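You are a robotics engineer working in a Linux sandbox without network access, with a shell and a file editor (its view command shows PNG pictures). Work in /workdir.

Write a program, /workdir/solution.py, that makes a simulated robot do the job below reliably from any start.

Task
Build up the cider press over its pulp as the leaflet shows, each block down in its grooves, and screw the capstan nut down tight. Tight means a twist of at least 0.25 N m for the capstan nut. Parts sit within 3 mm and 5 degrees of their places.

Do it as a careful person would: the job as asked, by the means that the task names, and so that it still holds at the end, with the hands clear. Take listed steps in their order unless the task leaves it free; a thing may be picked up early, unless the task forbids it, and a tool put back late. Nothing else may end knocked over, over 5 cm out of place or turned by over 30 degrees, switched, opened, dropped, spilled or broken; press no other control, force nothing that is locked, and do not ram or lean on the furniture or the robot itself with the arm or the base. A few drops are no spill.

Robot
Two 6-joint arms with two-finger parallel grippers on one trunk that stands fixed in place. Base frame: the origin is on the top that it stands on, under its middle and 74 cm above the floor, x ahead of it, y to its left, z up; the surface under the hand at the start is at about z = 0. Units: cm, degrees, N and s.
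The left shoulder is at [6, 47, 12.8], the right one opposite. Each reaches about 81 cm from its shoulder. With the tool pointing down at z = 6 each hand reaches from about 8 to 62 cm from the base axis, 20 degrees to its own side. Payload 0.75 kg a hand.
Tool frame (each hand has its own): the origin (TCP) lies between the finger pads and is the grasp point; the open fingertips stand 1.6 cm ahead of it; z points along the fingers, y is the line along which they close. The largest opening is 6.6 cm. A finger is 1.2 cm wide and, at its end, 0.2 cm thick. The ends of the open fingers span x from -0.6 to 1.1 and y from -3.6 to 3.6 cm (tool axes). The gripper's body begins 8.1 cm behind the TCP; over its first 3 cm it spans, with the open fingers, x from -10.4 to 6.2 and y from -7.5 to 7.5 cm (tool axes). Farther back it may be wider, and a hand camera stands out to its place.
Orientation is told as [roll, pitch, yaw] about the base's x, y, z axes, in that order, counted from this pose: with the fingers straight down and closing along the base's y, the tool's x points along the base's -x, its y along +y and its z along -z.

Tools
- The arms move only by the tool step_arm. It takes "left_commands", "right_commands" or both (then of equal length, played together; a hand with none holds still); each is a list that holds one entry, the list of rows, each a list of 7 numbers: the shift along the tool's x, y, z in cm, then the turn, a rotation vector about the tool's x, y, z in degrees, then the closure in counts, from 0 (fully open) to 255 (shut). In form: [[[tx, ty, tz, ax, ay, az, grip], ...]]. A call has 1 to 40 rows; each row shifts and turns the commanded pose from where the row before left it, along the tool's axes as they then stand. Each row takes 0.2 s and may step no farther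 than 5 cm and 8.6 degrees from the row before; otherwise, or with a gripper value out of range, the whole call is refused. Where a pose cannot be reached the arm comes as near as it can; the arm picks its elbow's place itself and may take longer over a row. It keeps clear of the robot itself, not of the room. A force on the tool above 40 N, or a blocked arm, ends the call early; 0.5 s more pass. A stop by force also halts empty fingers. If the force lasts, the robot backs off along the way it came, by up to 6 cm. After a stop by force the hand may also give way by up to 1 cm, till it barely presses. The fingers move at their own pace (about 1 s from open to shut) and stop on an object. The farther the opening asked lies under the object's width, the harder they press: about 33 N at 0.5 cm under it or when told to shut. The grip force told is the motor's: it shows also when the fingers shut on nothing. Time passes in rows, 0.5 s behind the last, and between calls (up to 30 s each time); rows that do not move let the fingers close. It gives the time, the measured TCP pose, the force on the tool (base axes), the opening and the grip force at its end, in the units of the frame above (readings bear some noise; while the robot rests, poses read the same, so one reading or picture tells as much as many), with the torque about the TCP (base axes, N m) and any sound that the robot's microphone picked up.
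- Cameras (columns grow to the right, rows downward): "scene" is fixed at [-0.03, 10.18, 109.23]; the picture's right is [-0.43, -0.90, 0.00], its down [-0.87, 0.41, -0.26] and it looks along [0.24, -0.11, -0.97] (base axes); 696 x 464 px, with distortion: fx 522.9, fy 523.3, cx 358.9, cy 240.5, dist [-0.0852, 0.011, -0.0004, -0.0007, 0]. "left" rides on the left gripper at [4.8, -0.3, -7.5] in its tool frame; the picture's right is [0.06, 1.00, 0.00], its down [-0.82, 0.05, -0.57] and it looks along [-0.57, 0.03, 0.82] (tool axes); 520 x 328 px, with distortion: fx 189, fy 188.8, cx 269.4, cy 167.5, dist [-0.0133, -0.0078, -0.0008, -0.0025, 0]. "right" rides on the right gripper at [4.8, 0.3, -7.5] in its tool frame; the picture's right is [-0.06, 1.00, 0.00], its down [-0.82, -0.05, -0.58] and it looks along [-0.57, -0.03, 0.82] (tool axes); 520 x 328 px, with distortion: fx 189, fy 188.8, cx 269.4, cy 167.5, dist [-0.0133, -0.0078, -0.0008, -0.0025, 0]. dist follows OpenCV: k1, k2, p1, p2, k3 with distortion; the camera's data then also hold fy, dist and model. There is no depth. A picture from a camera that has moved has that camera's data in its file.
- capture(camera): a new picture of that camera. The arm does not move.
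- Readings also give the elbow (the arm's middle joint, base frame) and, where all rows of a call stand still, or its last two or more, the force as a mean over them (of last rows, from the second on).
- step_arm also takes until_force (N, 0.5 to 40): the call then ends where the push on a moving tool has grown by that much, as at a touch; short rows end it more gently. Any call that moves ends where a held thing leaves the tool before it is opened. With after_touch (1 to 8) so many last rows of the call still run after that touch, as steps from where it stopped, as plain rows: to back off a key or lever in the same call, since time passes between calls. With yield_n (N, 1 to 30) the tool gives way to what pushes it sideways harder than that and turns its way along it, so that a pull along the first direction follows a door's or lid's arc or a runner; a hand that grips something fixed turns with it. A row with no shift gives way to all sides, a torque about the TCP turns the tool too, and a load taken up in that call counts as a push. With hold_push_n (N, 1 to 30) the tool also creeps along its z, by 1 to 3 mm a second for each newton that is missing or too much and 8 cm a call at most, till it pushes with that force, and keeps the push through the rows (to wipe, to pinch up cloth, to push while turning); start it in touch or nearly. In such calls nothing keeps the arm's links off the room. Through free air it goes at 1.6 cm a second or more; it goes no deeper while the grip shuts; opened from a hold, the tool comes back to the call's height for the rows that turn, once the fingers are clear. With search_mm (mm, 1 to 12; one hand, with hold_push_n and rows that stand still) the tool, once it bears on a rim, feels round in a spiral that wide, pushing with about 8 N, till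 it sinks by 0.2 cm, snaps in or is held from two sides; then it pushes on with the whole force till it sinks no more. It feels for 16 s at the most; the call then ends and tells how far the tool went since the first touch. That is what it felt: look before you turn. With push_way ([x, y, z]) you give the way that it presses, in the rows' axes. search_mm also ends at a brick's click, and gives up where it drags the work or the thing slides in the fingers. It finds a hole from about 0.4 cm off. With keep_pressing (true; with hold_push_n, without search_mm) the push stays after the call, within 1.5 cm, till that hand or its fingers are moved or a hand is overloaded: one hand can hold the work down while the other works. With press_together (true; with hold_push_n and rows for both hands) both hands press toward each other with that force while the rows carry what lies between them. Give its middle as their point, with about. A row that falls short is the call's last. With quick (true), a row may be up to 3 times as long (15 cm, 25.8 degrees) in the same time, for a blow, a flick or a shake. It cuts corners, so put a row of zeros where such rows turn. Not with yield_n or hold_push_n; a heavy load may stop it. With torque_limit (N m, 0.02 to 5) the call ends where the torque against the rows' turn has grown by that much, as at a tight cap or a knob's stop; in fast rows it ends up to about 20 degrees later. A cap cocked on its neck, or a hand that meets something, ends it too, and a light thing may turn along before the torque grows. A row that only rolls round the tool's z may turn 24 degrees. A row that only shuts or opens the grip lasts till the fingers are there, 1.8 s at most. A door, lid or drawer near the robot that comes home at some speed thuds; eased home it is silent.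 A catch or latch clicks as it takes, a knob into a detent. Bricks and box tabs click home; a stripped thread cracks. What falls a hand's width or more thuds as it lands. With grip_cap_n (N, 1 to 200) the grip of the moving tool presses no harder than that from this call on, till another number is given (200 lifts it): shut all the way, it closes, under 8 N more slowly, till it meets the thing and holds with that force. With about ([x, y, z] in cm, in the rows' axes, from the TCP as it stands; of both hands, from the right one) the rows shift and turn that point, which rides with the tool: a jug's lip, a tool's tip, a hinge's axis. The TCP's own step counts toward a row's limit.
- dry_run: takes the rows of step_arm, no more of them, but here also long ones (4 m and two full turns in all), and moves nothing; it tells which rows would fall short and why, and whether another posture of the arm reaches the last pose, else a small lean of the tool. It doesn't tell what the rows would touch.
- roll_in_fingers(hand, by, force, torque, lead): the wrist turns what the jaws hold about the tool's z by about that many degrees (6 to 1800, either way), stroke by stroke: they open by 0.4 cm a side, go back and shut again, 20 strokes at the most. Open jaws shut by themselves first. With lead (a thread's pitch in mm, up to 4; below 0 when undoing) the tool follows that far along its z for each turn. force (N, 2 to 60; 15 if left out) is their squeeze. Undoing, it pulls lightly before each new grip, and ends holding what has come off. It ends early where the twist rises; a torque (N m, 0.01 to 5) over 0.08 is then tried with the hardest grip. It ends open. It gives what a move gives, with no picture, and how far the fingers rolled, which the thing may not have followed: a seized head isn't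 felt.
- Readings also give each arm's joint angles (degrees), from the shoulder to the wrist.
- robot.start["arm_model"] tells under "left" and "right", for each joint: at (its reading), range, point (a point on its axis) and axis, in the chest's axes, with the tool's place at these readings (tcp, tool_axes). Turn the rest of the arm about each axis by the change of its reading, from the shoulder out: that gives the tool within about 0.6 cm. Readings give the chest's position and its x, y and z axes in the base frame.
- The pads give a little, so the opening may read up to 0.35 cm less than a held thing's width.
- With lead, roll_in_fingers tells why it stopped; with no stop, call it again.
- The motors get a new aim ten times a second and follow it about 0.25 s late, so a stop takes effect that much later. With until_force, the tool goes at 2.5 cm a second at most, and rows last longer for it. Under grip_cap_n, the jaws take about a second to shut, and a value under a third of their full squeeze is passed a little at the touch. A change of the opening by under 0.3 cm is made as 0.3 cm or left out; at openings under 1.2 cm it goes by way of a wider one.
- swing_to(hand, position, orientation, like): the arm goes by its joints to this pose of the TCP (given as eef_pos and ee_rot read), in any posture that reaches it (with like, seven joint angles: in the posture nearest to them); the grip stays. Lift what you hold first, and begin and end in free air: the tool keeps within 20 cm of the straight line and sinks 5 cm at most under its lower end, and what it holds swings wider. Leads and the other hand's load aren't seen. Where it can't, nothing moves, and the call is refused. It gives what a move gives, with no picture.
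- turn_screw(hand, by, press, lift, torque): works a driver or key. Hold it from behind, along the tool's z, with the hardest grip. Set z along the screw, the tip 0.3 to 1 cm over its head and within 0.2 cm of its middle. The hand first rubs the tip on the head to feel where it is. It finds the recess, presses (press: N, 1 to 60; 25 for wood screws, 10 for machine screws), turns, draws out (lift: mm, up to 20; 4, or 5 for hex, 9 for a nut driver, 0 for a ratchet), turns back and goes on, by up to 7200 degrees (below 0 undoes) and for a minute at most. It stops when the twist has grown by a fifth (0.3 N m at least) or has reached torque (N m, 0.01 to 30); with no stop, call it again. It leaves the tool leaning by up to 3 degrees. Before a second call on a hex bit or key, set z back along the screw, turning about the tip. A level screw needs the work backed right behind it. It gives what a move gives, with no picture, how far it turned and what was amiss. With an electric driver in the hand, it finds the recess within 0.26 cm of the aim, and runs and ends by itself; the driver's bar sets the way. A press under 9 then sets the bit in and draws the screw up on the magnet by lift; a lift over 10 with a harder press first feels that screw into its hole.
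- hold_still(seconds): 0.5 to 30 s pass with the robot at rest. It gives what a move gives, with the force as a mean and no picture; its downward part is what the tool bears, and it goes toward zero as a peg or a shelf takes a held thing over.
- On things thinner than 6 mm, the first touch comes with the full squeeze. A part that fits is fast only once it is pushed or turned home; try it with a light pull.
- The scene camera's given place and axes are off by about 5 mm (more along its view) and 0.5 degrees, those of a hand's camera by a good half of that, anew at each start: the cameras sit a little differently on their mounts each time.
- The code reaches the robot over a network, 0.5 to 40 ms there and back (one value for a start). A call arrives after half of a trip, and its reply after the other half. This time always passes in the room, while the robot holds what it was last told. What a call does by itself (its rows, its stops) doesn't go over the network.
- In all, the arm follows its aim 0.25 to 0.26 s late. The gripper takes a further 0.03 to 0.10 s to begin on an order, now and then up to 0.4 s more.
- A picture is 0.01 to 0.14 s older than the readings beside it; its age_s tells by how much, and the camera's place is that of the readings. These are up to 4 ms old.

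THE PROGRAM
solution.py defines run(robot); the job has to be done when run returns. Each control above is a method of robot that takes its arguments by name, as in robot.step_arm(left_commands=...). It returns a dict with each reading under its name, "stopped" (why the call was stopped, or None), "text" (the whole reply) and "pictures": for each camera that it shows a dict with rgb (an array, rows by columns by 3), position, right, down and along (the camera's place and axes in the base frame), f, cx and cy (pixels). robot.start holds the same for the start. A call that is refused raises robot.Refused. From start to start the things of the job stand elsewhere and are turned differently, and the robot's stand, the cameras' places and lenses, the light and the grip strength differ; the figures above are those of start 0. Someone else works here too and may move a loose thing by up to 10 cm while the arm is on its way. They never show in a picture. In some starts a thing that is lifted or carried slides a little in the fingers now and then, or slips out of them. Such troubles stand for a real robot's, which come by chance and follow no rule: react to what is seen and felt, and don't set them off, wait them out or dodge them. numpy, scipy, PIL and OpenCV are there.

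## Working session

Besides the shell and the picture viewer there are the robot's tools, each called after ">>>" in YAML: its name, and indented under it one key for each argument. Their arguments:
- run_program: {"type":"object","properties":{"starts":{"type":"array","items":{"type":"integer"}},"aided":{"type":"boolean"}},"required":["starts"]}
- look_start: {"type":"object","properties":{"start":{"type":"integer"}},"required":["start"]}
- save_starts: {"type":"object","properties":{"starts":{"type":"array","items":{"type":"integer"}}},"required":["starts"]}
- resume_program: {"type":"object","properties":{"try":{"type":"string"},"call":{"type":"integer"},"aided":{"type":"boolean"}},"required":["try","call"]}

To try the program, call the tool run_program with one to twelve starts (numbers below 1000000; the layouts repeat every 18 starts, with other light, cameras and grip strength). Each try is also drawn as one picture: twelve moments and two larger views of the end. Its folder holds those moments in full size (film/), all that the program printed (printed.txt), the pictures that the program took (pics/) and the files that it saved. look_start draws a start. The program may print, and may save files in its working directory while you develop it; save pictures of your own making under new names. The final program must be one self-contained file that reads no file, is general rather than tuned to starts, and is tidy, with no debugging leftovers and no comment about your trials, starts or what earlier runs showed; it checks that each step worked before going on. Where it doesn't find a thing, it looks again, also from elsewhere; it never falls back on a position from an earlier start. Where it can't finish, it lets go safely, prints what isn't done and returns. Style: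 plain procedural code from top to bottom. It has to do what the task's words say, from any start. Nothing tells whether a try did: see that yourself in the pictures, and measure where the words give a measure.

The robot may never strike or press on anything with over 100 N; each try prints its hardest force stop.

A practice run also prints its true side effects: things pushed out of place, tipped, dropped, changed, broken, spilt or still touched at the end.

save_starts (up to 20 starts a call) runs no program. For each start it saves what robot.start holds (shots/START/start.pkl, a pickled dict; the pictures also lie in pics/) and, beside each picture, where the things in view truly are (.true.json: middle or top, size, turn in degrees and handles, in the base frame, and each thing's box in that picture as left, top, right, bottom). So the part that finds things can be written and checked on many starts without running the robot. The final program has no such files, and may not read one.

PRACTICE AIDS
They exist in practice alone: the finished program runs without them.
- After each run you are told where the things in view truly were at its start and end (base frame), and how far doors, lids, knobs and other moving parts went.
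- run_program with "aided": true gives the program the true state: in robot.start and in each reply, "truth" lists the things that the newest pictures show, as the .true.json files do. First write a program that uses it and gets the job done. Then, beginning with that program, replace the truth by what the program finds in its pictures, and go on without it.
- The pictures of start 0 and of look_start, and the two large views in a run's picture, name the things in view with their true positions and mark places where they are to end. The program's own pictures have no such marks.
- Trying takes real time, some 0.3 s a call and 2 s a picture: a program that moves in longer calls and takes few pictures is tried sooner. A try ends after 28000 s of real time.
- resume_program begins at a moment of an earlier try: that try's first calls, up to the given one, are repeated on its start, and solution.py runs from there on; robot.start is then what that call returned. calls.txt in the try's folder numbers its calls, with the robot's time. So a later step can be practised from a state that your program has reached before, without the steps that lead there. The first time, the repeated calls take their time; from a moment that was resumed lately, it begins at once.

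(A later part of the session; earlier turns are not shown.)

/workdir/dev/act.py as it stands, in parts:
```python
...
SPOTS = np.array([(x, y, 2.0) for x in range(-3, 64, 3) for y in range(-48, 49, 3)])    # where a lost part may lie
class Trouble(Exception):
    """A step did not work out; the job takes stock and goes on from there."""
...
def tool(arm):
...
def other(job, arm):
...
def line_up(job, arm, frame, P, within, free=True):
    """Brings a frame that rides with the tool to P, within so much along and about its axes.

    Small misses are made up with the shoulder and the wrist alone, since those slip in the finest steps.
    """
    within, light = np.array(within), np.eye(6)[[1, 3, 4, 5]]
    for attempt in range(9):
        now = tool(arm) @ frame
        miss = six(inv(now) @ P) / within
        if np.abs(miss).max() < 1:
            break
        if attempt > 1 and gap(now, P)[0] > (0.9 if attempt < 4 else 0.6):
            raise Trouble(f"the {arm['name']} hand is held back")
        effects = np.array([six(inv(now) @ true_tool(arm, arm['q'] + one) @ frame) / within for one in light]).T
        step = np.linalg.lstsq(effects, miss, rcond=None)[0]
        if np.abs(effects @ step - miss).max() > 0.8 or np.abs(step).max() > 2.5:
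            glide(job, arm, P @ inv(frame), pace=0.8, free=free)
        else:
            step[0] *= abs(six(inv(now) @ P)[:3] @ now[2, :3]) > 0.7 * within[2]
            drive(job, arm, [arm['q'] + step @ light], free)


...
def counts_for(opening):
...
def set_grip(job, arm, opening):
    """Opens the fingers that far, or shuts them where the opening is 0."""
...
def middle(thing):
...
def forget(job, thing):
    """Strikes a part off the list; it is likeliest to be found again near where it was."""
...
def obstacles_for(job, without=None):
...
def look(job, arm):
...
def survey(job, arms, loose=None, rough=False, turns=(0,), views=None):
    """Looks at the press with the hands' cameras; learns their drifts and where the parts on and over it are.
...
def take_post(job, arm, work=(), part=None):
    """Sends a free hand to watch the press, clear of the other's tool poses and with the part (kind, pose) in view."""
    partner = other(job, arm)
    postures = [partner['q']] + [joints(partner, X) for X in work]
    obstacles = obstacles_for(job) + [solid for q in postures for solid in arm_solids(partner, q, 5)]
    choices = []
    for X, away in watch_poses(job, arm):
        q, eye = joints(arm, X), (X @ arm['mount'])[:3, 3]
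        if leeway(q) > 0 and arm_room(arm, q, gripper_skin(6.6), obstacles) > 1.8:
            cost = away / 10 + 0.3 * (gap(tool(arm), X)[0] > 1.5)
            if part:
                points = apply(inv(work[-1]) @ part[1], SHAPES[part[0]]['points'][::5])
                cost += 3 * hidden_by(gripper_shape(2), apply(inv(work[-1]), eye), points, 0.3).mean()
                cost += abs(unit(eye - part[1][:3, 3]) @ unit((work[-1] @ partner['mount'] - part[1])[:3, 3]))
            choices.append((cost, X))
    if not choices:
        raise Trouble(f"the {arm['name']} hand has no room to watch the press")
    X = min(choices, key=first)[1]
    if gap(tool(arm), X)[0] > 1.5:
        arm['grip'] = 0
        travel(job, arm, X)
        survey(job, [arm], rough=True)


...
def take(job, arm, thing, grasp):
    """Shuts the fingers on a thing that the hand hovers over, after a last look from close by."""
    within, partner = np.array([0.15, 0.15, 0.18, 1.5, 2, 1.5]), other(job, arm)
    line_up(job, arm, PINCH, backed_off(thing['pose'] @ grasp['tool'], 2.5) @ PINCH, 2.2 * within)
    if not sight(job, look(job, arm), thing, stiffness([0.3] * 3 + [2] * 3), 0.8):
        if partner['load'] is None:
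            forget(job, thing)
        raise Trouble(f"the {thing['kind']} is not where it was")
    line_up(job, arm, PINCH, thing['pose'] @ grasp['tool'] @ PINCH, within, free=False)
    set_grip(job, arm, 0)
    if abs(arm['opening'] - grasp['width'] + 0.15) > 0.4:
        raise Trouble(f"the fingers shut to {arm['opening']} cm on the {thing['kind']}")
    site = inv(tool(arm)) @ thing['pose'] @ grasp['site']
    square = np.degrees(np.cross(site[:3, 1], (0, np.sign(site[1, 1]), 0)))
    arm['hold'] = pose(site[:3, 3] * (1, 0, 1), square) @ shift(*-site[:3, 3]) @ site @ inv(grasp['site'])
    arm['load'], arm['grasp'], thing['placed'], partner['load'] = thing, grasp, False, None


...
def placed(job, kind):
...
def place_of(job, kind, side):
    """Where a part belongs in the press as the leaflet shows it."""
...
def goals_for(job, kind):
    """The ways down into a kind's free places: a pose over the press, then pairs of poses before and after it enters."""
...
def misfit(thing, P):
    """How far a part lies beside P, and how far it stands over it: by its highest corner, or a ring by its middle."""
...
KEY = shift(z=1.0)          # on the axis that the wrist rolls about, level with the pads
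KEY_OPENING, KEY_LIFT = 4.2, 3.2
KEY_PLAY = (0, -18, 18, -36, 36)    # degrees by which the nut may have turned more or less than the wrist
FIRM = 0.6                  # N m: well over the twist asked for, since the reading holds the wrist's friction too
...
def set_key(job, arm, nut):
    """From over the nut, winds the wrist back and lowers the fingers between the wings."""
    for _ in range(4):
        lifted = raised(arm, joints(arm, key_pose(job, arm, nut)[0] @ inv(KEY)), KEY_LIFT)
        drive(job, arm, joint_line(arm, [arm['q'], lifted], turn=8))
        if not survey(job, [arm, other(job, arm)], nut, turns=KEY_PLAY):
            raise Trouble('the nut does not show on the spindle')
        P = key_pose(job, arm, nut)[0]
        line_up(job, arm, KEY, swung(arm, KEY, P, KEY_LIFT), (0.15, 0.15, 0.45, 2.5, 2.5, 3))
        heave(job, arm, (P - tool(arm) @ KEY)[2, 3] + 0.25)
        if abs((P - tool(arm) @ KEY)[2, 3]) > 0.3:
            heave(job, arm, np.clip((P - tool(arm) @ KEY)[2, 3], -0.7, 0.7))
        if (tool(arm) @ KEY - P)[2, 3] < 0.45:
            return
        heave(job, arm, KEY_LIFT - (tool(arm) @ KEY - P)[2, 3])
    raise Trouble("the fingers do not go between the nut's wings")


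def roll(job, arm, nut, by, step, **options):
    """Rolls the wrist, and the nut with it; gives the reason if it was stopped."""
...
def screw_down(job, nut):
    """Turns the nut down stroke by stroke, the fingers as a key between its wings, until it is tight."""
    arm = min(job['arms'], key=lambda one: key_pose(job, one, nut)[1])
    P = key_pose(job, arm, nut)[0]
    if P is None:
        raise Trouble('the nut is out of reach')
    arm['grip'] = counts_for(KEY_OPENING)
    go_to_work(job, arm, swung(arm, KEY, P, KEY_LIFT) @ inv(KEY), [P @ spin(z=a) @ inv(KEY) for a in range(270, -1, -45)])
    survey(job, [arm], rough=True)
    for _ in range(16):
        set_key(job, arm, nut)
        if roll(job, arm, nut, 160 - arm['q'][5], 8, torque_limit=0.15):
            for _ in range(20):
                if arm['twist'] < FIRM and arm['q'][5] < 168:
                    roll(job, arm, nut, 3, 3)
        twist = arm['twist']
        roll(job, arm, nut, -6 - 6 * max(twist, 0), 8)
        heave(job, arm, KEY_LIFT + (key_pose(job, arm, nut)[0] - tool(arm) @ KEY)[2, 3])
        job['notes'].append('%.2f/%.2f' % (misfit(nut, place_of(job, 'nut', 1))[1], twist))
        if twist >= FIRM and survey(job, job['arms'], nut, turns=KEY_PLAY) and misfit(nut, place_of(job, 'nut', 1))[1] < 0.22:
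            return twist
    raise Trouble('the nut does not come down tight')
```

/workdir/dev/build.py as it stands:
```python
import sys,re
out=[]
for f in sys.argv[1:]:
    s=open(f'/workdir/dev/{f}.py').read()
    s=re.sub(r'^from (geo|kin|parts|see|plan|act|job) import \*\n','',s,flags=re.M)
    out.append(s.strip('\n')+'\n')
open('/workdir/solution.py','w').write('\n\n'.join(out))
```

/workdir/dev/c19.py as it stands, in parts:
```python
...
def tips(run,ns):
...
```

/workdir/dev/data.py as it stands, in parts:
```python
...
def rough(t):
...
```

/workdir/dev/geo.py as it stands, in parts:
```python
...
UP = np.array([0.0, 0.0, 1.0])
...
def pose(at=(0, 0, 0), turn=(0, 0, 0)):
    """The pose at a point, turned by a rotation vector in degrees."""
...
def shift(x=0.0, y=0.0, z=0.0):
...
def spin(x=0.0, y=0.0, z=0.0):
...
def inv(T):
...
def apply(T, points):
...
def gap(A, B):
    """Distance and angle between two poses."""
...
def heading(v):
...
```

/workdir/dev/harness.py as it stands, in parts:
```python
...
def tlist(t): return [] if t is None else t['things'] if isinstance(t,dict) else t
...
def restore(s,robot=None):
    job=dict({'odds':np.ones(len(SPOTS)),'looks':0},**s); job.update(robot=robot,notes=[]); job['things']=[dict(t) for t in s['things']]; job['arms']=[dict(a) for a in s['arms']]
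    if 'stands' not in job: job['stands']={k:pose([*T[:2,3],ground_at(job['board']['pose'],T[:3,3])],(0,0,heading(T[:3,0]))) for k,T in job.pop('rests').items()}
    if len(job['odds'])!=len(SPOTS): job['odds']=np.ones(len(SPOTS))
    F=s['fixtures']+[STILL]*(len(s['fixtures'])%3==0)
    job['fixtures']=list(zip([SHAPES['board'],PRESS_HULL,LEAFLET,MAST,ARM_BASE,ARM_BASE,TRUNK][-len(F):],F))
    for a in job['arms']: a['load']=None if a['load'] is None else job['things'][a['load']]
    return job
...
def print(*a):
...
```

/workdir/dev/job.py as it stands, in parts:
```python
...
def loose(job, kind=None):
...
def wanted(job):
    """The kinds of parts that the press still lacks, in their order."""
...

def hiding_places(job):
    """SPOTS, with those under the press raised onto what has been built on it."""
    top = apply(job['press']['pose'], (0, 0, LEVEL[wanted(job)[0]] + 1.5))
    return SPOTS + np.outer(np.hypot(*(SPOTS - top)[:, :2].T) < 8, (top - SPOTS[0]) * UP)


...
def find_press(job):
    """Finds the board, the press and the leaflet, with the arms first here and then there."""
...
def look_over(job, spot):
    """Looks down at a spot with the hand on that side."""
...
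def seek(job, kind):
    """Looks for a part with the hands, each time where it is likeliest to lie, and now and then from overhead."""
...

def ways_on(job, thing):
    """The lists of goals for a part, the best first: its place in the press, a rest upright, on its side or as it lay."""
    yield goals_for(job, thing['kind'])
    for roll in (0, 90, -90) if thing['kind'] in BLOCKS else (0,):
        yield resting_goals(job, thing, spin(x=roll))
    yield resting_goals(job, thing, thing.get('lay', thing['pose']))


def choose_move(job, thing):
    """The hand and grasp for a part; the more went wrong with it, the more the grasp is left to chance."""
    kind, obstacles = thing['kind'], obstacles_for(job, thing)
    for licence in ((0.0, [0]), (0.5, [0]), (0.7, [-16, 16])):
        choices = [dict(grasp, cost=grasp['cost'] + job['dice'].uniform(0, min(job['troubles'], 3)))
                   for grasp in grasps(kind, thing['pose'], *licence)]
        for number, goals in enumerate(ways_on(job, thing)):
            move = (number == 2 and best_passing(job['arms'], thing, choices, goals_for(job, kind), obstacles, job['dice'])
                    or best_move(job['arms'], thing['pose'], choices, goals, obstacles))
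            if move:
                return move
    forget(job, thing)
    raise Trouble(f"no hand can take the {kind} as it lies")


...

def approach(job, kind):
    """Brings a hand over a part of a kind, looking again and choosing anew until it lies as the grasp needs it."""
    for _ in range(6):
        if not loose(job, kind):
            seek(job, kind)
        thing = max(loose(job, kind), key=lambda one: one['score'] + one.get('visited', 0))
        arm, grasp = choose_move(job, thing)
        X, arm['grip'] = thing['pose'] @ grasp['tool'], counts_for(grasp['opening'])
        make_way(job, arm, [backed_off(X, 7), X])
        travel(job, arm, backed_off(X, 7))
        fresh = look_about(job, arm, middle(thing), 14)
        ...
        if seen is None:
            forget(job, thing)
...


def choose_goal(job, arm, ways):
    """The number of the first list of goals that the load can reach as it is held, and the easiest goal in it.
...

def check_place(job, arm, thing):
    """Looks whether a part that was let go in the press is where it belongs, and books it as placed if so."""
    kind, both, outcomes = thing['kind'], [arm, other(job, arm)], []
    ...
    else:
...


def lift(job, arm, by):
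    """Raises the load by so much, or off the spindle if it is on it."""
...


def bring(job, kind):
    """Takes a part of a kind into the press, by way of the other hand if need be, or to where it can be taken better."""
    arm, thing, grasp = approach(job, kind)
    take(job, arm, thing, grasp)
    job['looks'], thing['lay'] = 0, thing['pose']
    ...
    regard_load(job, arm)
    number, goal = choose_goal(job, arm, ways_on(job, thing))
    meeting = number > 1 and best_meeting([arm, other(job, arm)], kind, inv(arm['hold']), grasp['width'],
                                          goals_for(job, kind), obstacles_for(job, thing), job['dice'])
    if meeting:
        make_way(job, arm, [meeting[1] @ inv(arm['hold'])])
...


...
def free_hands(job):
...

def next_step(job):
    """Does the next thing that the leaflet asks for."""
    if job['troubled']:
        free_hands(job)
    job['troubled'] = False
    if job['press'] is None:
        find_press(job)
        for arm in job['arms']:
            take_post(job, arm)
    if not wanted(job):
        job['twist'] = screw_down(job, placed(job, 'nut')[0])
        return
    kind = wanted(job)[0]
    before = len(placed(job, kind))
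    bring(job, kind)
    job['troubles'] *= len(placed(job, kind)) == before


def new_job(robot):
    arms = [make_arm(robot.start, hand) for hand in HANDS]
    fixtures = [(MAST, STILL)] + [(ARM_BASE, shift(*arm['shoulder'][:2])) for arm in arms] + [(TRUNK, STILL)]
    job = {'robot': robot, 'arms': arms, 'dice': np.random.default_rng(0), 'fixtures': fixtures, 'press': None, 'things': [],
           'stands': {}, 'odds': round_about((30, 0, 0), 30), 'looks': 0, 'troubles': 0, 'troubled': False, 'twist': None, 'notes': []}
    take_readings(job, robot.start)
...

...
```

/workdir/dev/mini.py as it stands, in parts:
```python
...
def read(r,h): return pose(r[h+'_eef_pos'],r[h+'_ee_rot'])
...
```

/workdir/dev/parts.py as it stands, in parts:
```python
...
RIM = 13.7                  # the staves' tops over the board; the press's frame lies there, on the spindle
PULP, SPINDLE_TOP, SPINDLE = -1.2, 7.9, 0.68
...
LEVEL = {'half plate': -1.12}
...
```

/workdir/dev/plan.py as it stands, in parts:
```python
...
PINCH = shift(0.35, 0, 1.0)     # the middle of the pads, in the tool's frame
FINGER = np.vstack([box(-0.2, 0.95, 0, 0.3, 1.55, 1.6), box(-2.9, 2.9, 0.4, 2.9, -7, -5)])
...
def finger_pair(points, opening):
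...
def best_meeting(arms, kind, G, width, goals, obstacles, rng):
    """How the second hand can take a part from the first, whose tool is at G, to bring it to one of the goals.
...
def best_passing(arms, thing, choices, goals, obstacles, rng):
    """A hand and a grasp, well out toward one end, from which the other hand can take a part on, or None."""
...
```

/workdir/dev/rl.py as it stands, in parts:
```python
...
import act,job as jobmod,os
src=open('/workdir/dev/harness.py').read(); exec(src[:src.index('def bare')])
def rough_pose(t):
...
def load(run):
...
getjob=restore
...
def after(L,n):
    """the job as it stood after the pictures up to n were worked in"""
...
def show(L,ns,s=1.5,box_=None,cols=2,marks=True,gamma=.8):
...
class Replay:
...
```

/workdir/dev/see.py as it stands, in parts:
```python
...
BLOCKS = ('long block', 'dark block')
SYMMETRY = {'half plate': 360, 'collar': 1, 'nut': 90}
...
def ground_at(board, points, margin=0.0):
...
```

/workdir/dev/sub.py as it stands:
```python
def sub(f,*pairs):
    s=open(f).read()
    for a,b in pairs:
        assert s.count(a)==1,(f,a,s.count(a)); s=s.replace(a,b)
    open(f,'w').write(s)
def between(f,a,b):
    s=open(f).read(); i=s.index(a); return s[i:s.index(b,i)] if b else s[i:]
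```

```bash
cd /workdir/dev; export OPENBLAS_NUM_THREADS=1; python3 -c "
from rl import *
for r,ns in (('026:91',(215,222,300)),('026:90',(274,281)),('026:99',(16,20,62,128)),('026:107',(370,376,452))):
  L=load(r)
  for n in ns:
    while not L[n]['reply'].get('truth'): n+=1
    print(r,n,*['%s%s/%d/%d'%(rough(t)[0][0] if rough(t)[0] else t['name'][0],t['centre'],t['yaw'],t['tilt']) for t in tlist(L[n]['reply']['truth']) if 'centre' in t and (t['centre'][2]>13.5)])
L=load('026:91'); show(L,[237,238,242,243],s=2.0,box_=(110,0,440,230))"
```

```text
026:91 215 h[30.4, 0.4, 15.5]/90/0 h[37.6, 0.5, 15.5]/-90/0 l[34.0, -2.8, 16.3]/1/0 l[34.0, 3.8, 16.3]/0/0 d[37.3, 0.5, 18.3]/90/0 d[30.8, 0.5, 18.3]/90/0
026:91 222 h[30.4, 0.4, 15.5]/90/0 h[37.6, 0.5, 15.5]/-90/0 l[34.0, -2.8, 16.3]/1/0 l[34.0, 3.8, 16.3]/0/0 d[37.3, 0.5, 18.3]/90/0 d[30.8, -0.6, 18.3]/90/0
026:91 300 h[30.4, 0.4, 15.5]/90/0 h[37.6, 0.5, 15.5]/-90/0 l[34.1, -2.8, 16.3]/1/0 l[34.1, 3.7, 16.3]/1/0 d[37.3, 0.5, 18.3]/90/0 d[30.8, -0.8, 18.3]/90/0
026:90 274 h[37.7, 0.5, 15.5]/-91/0 h[30.3, 0.6, 15.5]/90/0 l[34.0, -2.7, 16.3]/179/0 l[34.0, 3.9, 16.3]/-180/0 d[37.3, 0.5, 18.3]/90/0 d[30.7, 0.5, 18.3]/-90/0 t[34.0, 0.5, 19.7]/0/0
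026:90 281 h[37.7, 0.5, 15.5]/-91/0 h[30.3, 0.6, 15.5]/90/0 l[34.0, -2.7, 16.3]/179/0 l[34.0, 3.9, 16.3]/-180/0 d[37.3, 0.5, 18.3]/90/0 d[30.7, 0.5, 18.3]/-90/0 t[34.0, 0.5, 19.7]/0/0 c[34.5, -3.5, 17.9]/-72/0
026:99 16
026:99 20 h[30.3, 6.5, 16.7]/-138/0
026:99 62 h[30.0, 1.0, 16.6]/-112/9 h[28.9, 0.0, 19.4]/95/13
026:99 128 h[31.8, 4.2, 16.7]/-120/0 h[29.6, 0.6, 19.4]/94/1
026:107 370 h[37.7, 0.6, 15.5]/-90/0 h[30.3, 0.6, 15.5]/91/0 l[34.0, 4.0, 16.3]/0/0 l[34.0, -2.7, 16.3]/1/0 d[30.7, 0.4, 18.3]/-90/0 d[37.4, 0.5, 18.3]/-90/0 t[34.1, 0.4, 19.7]/0/0 c[34.0, 0.4, 20.6]/47/0
026:107 376 h[37.7, 0.6, 15.5]/-90/0 h[30.3, 0.6, 15.5]/91/0 l[34.0, 4.0, 16.3]/0/0 l[34.2, -2.6, 16.3]/0/0 d[30.8, 0.5, 18.3]/-88/0 d[37.5, 0.5, 18.3]/-88/0 t[34.1, 0.5, 19.7]/0/0 c[34.1, 0.5, 20.6]/47/0
026:107 452 h[37.7, 0.6, 15.5]/-90/0 h[30.3, 0.6, 15.5]/91/0 l[34.0, 4.0, 16.3]/0/0 l[34.2, -2.6, 16.3]/0/0 d[30.8, 0.5, 18.3]/-88/0 d[37.5, 0.5, 18.3]/-88/0 t[34.1, 0.5, 19.7]/0/0 c[34.1, 0.5, 20.6]/47/0Traceback (most recent call last):
  File "<string>", line 8, in <module>
    L=load('026:91'); show(L,[237,238,242,243],s=2.0,box_=(110,0,440,230))
                      ~~~~^^^^^^^^^^^^^^^^^^^^^^^^^^^^^^^^^^^^^^^^^^^^^^^^
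  File "/workdir/dev/rl.py", line 39, in show
    j=after(L,n); v,_=getview(L[n],j); h,w=v['rgb'].shape[:2]
                      ~~~~~~~^^^^^^^^
  File "/workdir/dev/rl.py", line 23, in getview
    cam=e['args']['camera']; v=make_view(reply_of(e)['pictures'][cam]); arm=None; v['camera']=cam
        ~~~~~~~~~^^^^^^^^^^
KeyError: 'camera'
```

View /workdir/v/a.png

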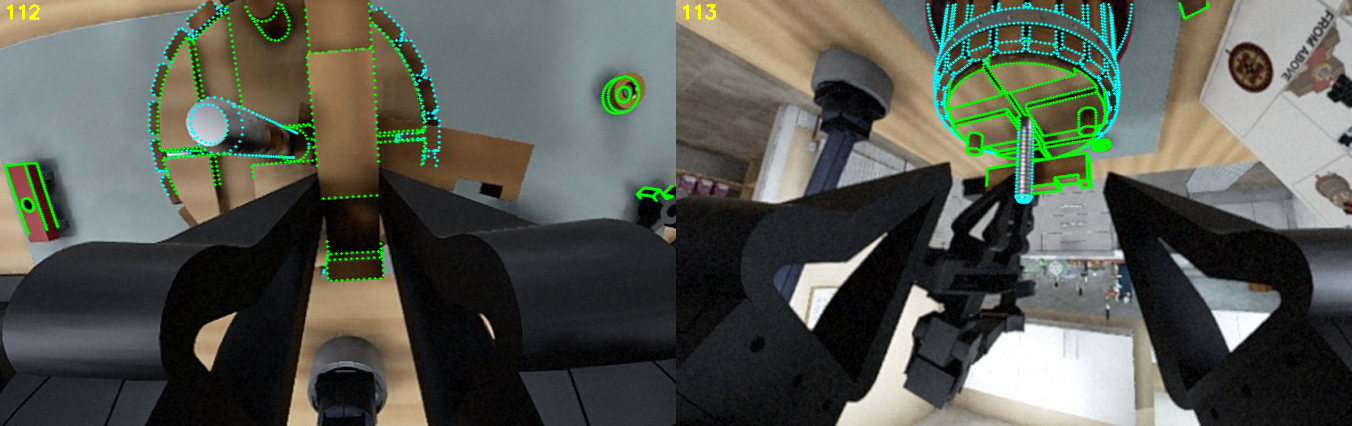

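```bash
cd /workdir/dev; export OPENBLAS_NUM_THREADS=1; python3 - <<'EOF'
from sub import *
# --- screwing
sub('act.py',
("KEY_OPENING, KEY_LIFT = 4.2, 3.2\n","KEY_WIDE, KEY_SNUG = 4.3, 3.9       # the opening for going between the wings, and for turning them\nKEY_LIFT = 3.2\n"),
("""        if (tool(arm) @ KEY - P)[2, 3] < 0.45:
            return
""","""        if (tool(arm) @ KEY - P)[2, 3] < 0.45:
            line_up(job, arm, KEY, P, (0.25, 0.25, 0.5, 4, 4, 5), free=False)
            return set_grip(job, arm, KEY_SNUG)
"""),
("arm['grip'] = counts_for(KEY_OPENING)","arm['grip'] = counts_for(KEY_WIDE)"),
("""            for _ in range(20):
                if arm['twist'] < FIRM and arm['q'][5] < 168:
                    roll(job, arm, nut, 3, 3)
        twist = arm['twist']
""","""            for _ in range(13):
                astray = np.hypot(*(tool(arm) @ KEY - job['press']['pose'])[:2, 3])
                if arm['twist'] < FIRM and arm['q'][5] < 168 and astray < 0.8:
                    roll(job, arm, nut, 3, 3)
        twist, arm['grip'] = arm['twist'], counts_for(KEY_WIDE)
"""),
# --- held back
("""        if attempt > 1 and gap(now, P)[0] > (0.9 if attempt < 4 else 0.6):""",
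"""        short = (P - now)[:3, 3] * (1, 1, 0.5 if P[2, 3] > now[2, 3] else 1)
        if attempt > 1 and np.linalg.norm(short) > (0.9 if attempt < 4 else 0.6):"""),
# --- fingertips stay over the ground
("""    line_up(job, arm, PINCH, thing['pose'] @ grasp['tool'] @ PINCH, within, free=False)
""","""    tips = apply(thing['pose'] @ grasp['tool'], np.vstack(finger_pair(FINGER, grasp['opening'])))
    sunk = max(0, (ground_at(job['board']['pose'], tips) + 0.2 - tips[:, 2]).max())
    line_up(job, arm, PINCH, shift(z=sunk) @ thing['pose'] @ grasp['tool'] @ PINCH, within, free=False)
"""),
# --- another post after trouble
("cost = away / 10 + 0.3 * (gap(tool(arm), X)[0] > 1.5)\n","cost = away / 10 + 0.3 * (gap(tool(arm), X)[0] > 1.5) + job['dice'].uniform(0, 0.3 * max(0, job['troubles'] - 1))\n"),
)
sub('job.py',
("""def hiding_places(job):
    \"\"\"SPOTS, with those under the press raised onto what has been built on it.\"\"\"
    top = apply(job['press']['pose'], (0, 0, LEVEL[wanted(job)[0]] + 1.5))
    return SPOTS + np.outer(np.hypot(*(SPOTS - top)[:, :2].T) < 8, (top - SPOTS[0]) * UP)
""","""def astray(job):
    \"\"\"The parts that lie on the press, but not in their places.\"\"\"
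    return [thing for thing in loose(job) if middle(thing)[2] > RIM - 1 and np.hypot(*(middle(thing) - summit(job))[:2]) < 11]


def summit(job):
    \"\"\"The middle of a part that would lie on top of what has been built.\"\"\"
    return apply(job['press']['pose'], (0, 0, LEVEL[wanted(job)[0]] + 1.5))


def hiding_places(job):
    \"\"\"SPOTS, with those under the press raised onto what has been built on it.\"\"\"
    return SPOTS + np.outer(np.hypot(*(SPOTS - summit(job))[:, :2].T) < 8, (summit(job) - SPOTS[0]) * UP)
"""),
("""def ways_on(job, thing):
    \"\"\"The lists of goals for a part, the best first: its place in the press, a rest upright, on its side or as it lay.\"\"\"
    yield goals_for(job, thing['kind'])
""","""def press_goals(job, thing):
    \"\"\"The ways into the press for a part, if it is its turn and no other part lies in the way.\"\"\"
    due = thing['kind'] == wanted(job)[0] and all(one is thing for one in astray(job))
    return goals_for(job, thing['kind']) if due else []


def ways_on(job, thing):
    \"\"\"The lists of goals for a part, the best first: its place in the press, a rest upright, on its side or as it lay.\"\"\"
    yield press_goals(job, thing)
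"""),
("""    kind, obstacles = thing['kind'], obstacles_for(job, thing)
    for licence""","""    kind, obstacles, places = thing['kind'], obstacles_for(job, thing), press_goals(job, thing)
    for licence"""),
("number == 2 and best_passing(job['arms'], thing, choices, goals_for(job, kind), obstacles, job['dice'])","number == 2 and places and best_passing(job['arms'], thing, choices, places, obstacles, job['dice'])"),
("""def approach(job, kind):
    \"\"\"Brings a hand over a part of a kind, looking again and choosing anew until it lies as the grasp needs it.\"\"\"
    for _ in range(6):
        if not loose(job, kind):
            seek(job, kind)
        thing = max(loose(job, kind), key=lambda one: one['score'] + one.get('visited', 0))
        arm, grasp = choose_move(job, thing)
""","""def next_part(job):
    \"\"\"The uppermost part that lies astray on the press, or else the likeliest of the kind whose turn it is.\"\"\"
    if not astray(job) and not loose(job, wanted(job)[0]):
        seek(job, wanted(job)[0])
    return (max(astray(job), key=lambda one: middle(one)[2], default=None)
            or max(loose(job, wanted(job)[0]), key=lambda one: one['score'] + one.get('visited', 0)))


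def approach(job):
    \"\"\"Brings a hand over the next part, looking again and choosing anew until it lies as the grasp needs it.\"\"\"
    for _ in range(6):
        thing = next_part(job)
        kind, (arm, grasp) = thing['kind'], choose_move(job, thing)
"""),
(between('job.py','def check_place(','def lift('),'''def check_place(job, thing, views):
    """Looks whether a part in the press is where it belongs, and books it as placed if so."""
    kind, outcomes = thing['kind'], []
    places = [place_of(job, kind, side) @ spin(z=a) for side in (1, -1) for a in range(0, 360, SYMMETRY.get(kind, 180))]
    P = min(places, key=lambda one: sum(gap(one, thing['pose'])))
    for guess in [thing['pose']] + [P] * (kind != 'nut'):
        thing['pose'] = guess
        outcomes.append((survey(job, job['arms'], thing, views=views), thing['pose']))
    share, thing['pose'] = max(outcomes, key=first)
    T, (beside, over) = inv(job['press']['pose']) @ thing['pose'], misfit(thing, P)
    job['notes'].append('-> %.2f/%.2f' % (beside, over))
    leave = 0.28 if thing['placed'] else min(0.28, (0.18 if kind in BLOCKS else 0.24) + 0.04 * job['troubles'])
    if share and kind == 'nut' and beside < 0.4 and T[2, 3] < SPINDLE_TOP - 0.3:
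        thing['placed'] = True
    elif share and beside < leave and over < 0.3:
        thing.update(placed=True, pose=job['press']['pose'] @ pose((*T[:2, 3], LEVEL[kind]), (0, 0, heading(T[:3, 0]))))
    else:
        for one in job['things']:
            one['placed'] = one['placed'] and one is not thing and LEVEL[one['kind']] <= LEVEL[kind]
        if not share:
            forget(job, thing)
            raise Trouble(f'the {kind} does not show in the press')
        raise Trouble(f'the {kind} lies {beside:.1f} cm beside and {over:.1f} cm over its place')


def inspect(job):
    """Looks whether the uppermost parts still sit in their places, and whether a part lies astray on the press."""
    for arm in job['arms']:
        take_post(job, arm)
    views = [look(job, arm) for arm in job['arms']]
    for kind in [kind for kind in LEVEL if kind not in wanted(job)][-1:] + wanted(job)[:1]:
        for thing in placed(job, kind):
            check_place(job, thing, views)
    if wanted(job):
        look_over(job, summit(job))


'''),
("""def bring(job, kind):
    \"\"\"Takes a part of a kind into the press, by way of the other hand if need be, or to where it can be taken better.\"\"\"
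    arm, thing, grasp = approach(job, kind)
""","""def bring(job):
    \"\"\"Takes the next part into the press, by way of the other hand if need be, or to where it can be taken better.\"\"\"
    arm, thing, grasp = approach(job)
"""),
("""    number, goal = choose_goal(job, arm, ways_on(job, thing))
    meeting = number > 1 and best_meeting([arm, other(job, arm)], kind, inv(arm['hold']), grasp['width'],
                                          goals_for(job, kind), obstacles_for(job, thing), job['dice'])
""","""    (number, goal), places = choose_goal(job, arm, ways_on(job, thing)), press_goals(job, thing)
    meeting = number > 1 and places and best_meeting([arm, other(job, arm)], thing['kind'], inv(arm['hold']), grasp['width'],
                                                     places, obstacles_for(job, thing), job['dice'])
"""),
("        check_place(job, arm, thing)\n","        check_place(job, thing, [look(job, one) for one in job['arms']])\n        job['troubles'] = 0\n"),
(between('job.py','def next_step(','def new_job('),'''def next_step(job):
    """Does the next thing that the leaflet asks for; after trouble it first frees the hands and looks the press over."""
    if job['troubled']:
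        shaken = job['press'] and min(np.hypot(*(tool(arm) - job['press']['pose'])[:2, 3]) for arm in job['arms']) < 12
        job['shaken'] = job['shaken'] or shaken
        free_hands(job)
    if job['shaken']:
        inspect(job)
    job['troubled'] = job['shaken'] = False
    if job['press'] is None:
        find_press(job)
        for arm in job['arms']:
            take_post(job, arm)
    if wanted(job):
        bring(job)
    else:
        job['twist'] = screw_down(job, placed(job, 'nut')[0])


'''),
("'troubled': False, ","'troubled': False, 'shaken': False, "),
)
sub('harness.py',("'looks':0}","'looks':0,'shaken':False}"))
EOF
python3 - <<'EOF'
from rl import *
for r in ('026:93','026:94','026:96'):
    L=load(r); D=[]
    for e in L[10:-1]:
        if e['call']=='capture' and ('insert' in e['stack'] or 'set_key' in e['stack']):
            j=getjob(e['job']); D.append(sorted(np.hypot(*(tool(a)-j['press']['pose'])[:2,3]) for a in j['arms']))
    print(np.percentile(D,[0,10,50,90],axis=0).T.round(1))
EOF
```

```text
[[ 0.1  0.7  4.   6.6]
 [11.4 11.4 11.9 16.8]]
[[ 0.1  0.1  1.2  7. ]
 [12.2 12.4 15.5 17.5]]
[[ 0.1  0.6  4.3  5.6]
 [ 9.6 11.7 12.4 17.3]]
```

```bash
cd /workdir/dev; export OPENBLAS_NUM_THREADS=1; python3 - <<'EOF'
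from sub import *
sub('job.py',
(between('job.py',"    if job['troubled']:\n","    if wanted(job):\n        bring"),
"""    if job['press'] is None:
        find_press(job)
        for arm in job['arms']:
            take_post(job, arm)
    elif job['troubled']:
        free_hands(job)
        inspect(job)
    job['troubled'] = False
"""),
("'shaken': False, ",""),
("""    if wanted(job):
        look_over(job, summit(job))
""","""    if wanted(job) and np.max(job['odds'] * (hiding_places(job)[:, 2] > RIM)) > 1.2:
        look_over(job, summit(job))
"""),
("and whether a part lies astray on the press.","and whether a lost part has come to lie on the press."))
sub('harness.py',(",'shaken':False",""))
EOF
cat > b4.py <<'EOF'
# false alarms of inspect: re-check the placed parts in the picture pairs of check_place
from rl import *
import multiprocessing as mp
def one(run):
    L=load(run); out=[]
    for e in L[1:-3]:
        n=e['n']
        if e['call']=='capture' and 'check_place' in e['stack'] and L[n+1]['call']=='capture' and 'check_place' in L[n+1]['stack'] and 'check_place' not in L[n-1]['stack']:
            j=after(L,n); es=sorted([L[n],L[n+1]],key=lambda e:e['args']['camera']); j['robot']=Replay(es); views=[look(j,a) for a in j['arms']]; j['troubles']=1
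            for kind in [kind for kind in LEVEL if kind not in wanted(j)][-1:] + wanted(j)[:1]:
                for th in placed(j,kind):
                    try: check_place(j,th,views); out.append(kind[0]+j['notes'][-1][3:])
                    except Trouble as t: out.append('\n !%d %s\n'%(n,t))
    return run+' '+' '.join(out)
if __name__=='__main__':
    with mp.Pool(2) as p:
        for r in p.imap(one,sys.argv[1:]): print(r,flush=True)
EOF
timeout 575 python3 b4.py 026:93 026:94 026:103 026:107 026:97 026:96
```

```text
026:93 h0.05/-0.05 h0.07/0.01 h0.09/-0.01 h0.05/0.03 h0.12/0.00 l0.12/-0.02 l0.23/-0.00 l0.12/-0.03 l0.23/0.02 l0.11/0.08 d0.07/0.11 l0.23/0.13 l0.12/0.04 d0.08/0.09 d0.09/-0.03 d0.14/-0.04 t0.04/0.09 c0.05/0.00 n0.18/1.05
026:94 h0.07/-0.03 h0.08/0.02 h0.06/-0.02 h0.03/0.06 h0.07/-0.01 l0.08/0.01 l0.07/-0.04 l0.01/-0.02 l0.11/0.02 l0.04/0.05 d0.08/0.05 d0.06/-0.02 d0.09/-0.03 t0.14/0.02 c0.06/-0.02 n0.04/1.11
026:103 h0.08/-0.00 h0.06/0.01 h0.03/-0.02 h0.12/0.06 h0.06/0.02 l0.12/0.03 l0.09/-0.04 l0.07/-0.04 l0.12/-0.03 l0.14/-0.01 d0.11/-0.01 d0.04/0.03 d0.18/0.01 t0.06/0.05 c0.07/-0.02 n0.03/1.11
026:107 h0.10/-0.06 h0.07/0.00 h0.16/-0.04 h0.08/0.05 h0.13/0.04 l0.03/-0.00 l0.09/0.02 l0.17/-0.01 l0.12/0.07 l0.20/0.01 d0.05/0.05 d0.08/-0.03 d0.12/-0.04 t0.15/0.04 c0.08/0.01 n0.03/1.11
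026:97 h0.10/-0.00 h0.12/0.01 h0.06/-0.03 h0.03/0.09 h0.05/0.05 l0.05/0.02 l0.10/0.00 l0.07/-0.01 l0.08/0.02 l0.10/0.02 d0.04/0.03 d0.05/0.02 d0.08/0.07 t0.04/0.08 c0.08/0.03 n0.02/1.12
026:96 h0.21/-0.03 h0.20/-0.05 h0.14/-0.02 h0.11/0.09 h0.07/0.06 h0.07/0.08 h0.07/0.05 l0.04/0.04 l0.08/-0.04 l0.07/-0.02 l0.04/-0.04 l0.01/0.05 d0.06/0.04 d0.04/0.03 d0.13/0.01 t0.08/0.02 c0.06/-0.01 n0.03/1.12
```

```bash
cd /workdir/dev; export OPENBLAS_NUM_THREADS=1; python3 - <<'EOF'
from sub import *
sub('job.py',("min(0.28, (0.18 if kind in BLOCKS else 0.24) + 0.04 * job['troubles'])","min(0.28, (0.17 if kind in BLOCKS else 0.22) + 0.025 * job['troubles'])"))
EOF
python3 build.py geo kin parts see plan act job harness x8; python3 -m pyflakes ../solution.py 2>&1 | head; cat > names.py <<'EOF'
import ast,builtins,sys
t=ast.parse(open('/workdir/solution.py').read()); glob=set(dir(builtins))
for n in t.body:
    if isinstance(n,(ast.FunctionDef,ast.ClassDef)): glob.add(n.name)
    elif isinstance(n,(ast.Import,ast.ImportFrom)): glob|={(a.asname or a.name) for a in n.names}
    else: glob|={x.id for x in ast.walk(n) if isinstance(x,ast.Name) and isinstance(x.ctx,ast.Store)}
used=set()
for f in t.body:
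    loc={x.id for x in ast.walk(f) if isinstance(x,ast.Name) and isinstance(x.ctx,ast.Store)}|{x.arg for x in ast.walk(f) if isinstance(x,ast.arg)}|{x.name for x in ast.walk(f) if isinstance(x,(ast.FunctionDef,ast.ExceptHandler))}
    loads={x.id for x in ast.walk(f) if isinstance(x,ast.Name) and isinstance(x.ctx,ast.Load)}; used|=loads
    for x in loads-loc-glob: print('undefined',getattr(f,'name',''),x)
    if isinstance(f,ast.FunctionDef):
        for x in (loc-{f.name})&(glob-set(dir(builtins))): print('shadows',f.name,x)
        for x in loc-loads-{f.name,'_'}: print('unused local',f.name,x)
print('unused',glob-set(dir(builtins))-used)
EOF
python3 names.py; python3 - <<'EOF'
from rl import *
L=load('026:91'); n=next(e['n'] for e in L[225:] if e['call']=='capture' and L[e['n']+1]['call']=='capture')
j=getjob(L[222]['job']); print(astray(j),np.max(j['odds'] * (hiding_places(j)[:, 2] > RIM)),summit(j))
j=getjob(L[230]['job']); th=next_part(j); print(th['kind'],len(press_goals(j,th)),bool(choose_move(j,th)))
d=placed(j,'dark block')[0]; d['placed']=False; print(next_part(j) is d,len(press_goals(j,d)),len(press_goals(j,th)),choose_move(j,d)[0]['name'])
for t in placed(j,'long block')[:1]+placed(j,'dark block'): t['placed']=False
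th=next_part(j); print(th['kind'],len(press_goals(j,th)),choose_move(j,th)[0]['name'])
EOF
```

```text
python3.13: No module named pyflakes
shadows shift x
shadows shift y
shadows spin x
shadows spin y
shadows box x
shadows box y
shadows prism x
shadows prism y
shadows disc x
shadows make_shape k
shadows make_shape x
shadows make_shape y
shadows hidden_by leave
shadows project x
shadows project y
shadows seen_edges other
shadows seen_edges placed
shadows seen_edges sight
shadows fit placed
shadows edge_maps k
shadows maps_for k
shadows slide x
shadows slide y
shadows locate x
shadows locate y
shadows straight k
shadows board_tint x
shadows board_tint y
shadows find_panel x
shadows find_panel y
shadows lying roll
shadows top_of roll
shadows match_top roll
shadows find_parts roll
shadows find_parts x
shadows find_parts y
shadows find_upended x
shadows find_upended y
shadows joint_line k
shadows find_way wanted
shadows grasp_sites x
shadows grasp_sites y
shadows play k
shadows sight_press roll
shadows survey loose
shadows survey k
shadows take_post solid
shadows goals_for x
shadows screw_down astray
shadows look_about k
shadows make_way solid
shadows look_over k
shadows seek bare
shadows resting_goals x
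shadows resting_goals y
shadows ways_on roll
shadows check_place leave
shadows snapshot k
shadows restore k
shadows bare k
undefined new_job STATE
undefined new_job base64
undefined new_job zlib
undefined print SPY
unused local run None
shadows regard_load k
unused local regard_load k
unused {'wrap', 'LEAD_IN', 'tlist'}
[] 2.93671252425115 [33.97  0.6  20.58]
thrust bar 2 True
True 2 0 right
dark block 0 right
```

```bash
cd /workdir; ls; wc -l solution.py; tail -40 solution.py
```

```text
dev
pics
runs
shots
solution.py
start0
v
2026 solution.py
            pickle.dump(dict(n=s.n,call=name,args=k,stack=st,reply=bare(r),job=snapshot(s.job) if s.job else None,said=s.said,cpu=time.process_time()),s.f); s.said=[]; s.f.flush()
            if time.process_time()>CPU_CAP and name=='capture': raise RuntimeError('cpu cap')
            return r
        return call
_run,_new_job,_print=run,new_job,print
def new_job(robot):
    if 'STATE' in globals():
        import base64,zlib
        robot.job=restore(pickle.loads(zlib.decompress(base64.b64decode(STATE))),robot); take_readings(robot.job,robot.start)
    else: robot.job=_new_job(robot)
    return robot.job
def print(*a):
    t=' '.join(map(str,a)); SPY.said.append('!! '+t); _print(SPY.n,t.replace('Trying again, since ','')[:90])
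def run(robot):
    global SPY
    SPY=Spy(robot)
    try: _run(SPY)
    except Exception: SPY.said.append(traceback.format_exc()); _print(SPY.n,traceback.format_exc()[-300:])
    SPY.hold_still(seconds=0.5); _print('calls',SPY.n,'cpu',round(time.process_time()))


CPU_CAP=1100
_regard=regard_load; DROPS={}
def regard_load(job,arm):
    _regard(job,arm)
    if not DROPS:
        rng=np.random.default_rng(int(abs(job['robot'].start['left_eef_pos'][0])*1000+abs(job['robot'].start['right_eef_pos'][1])*77))
        DROPS.update(rng=rng,kinds=[str(rng.choice(['half plate','long block','dark block','none'])),str(rng.choice(['thrust bar','collar','nut','nut']))])
    thing,rng=arm['load'],DROPS['rng']; kind=thing['kind']
    if kind not in DROPS['kinds']: return
    DROPS['kinds'].remove(kind); X=tool(arm); top=job['press']['pose'][:3,3]; over=rng.uniform()<0.3
    ob=obstacles_for(job,thing)
    for k in range(200):
        to=np.r_[top[:2]+unit(X[:2,3]-top[:2])*rng.uniform(3,8),top[2]+LEVEL[kind]+rng.uniform(6,9)] if over else np.r_[X[:2,3]+rng.uniform(0,0.45)*(top[:2]-X[:2,3]),rng.uniform(15,23)]
        Y=pose(to,rng.normal(0,[20,20,20]))@shift(*-X[:3,3])@X
        if poses_cost(arm,[Y],4,ob)<1.5 and distances(apply(Y@arm['hold'],SHAPES[kind]['points']),ob).min()>1.5: break
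    else: return
    make_way(job,arm,[Y]); travel(job,arm,Y)
    arm['load']=None; set_grip(job,arm,6.6); forget(job,thing); job['robot'].hold_still(seconds=1)
    raise Trouble('DROP %s%s'%(kind,' over the press'*over))
```

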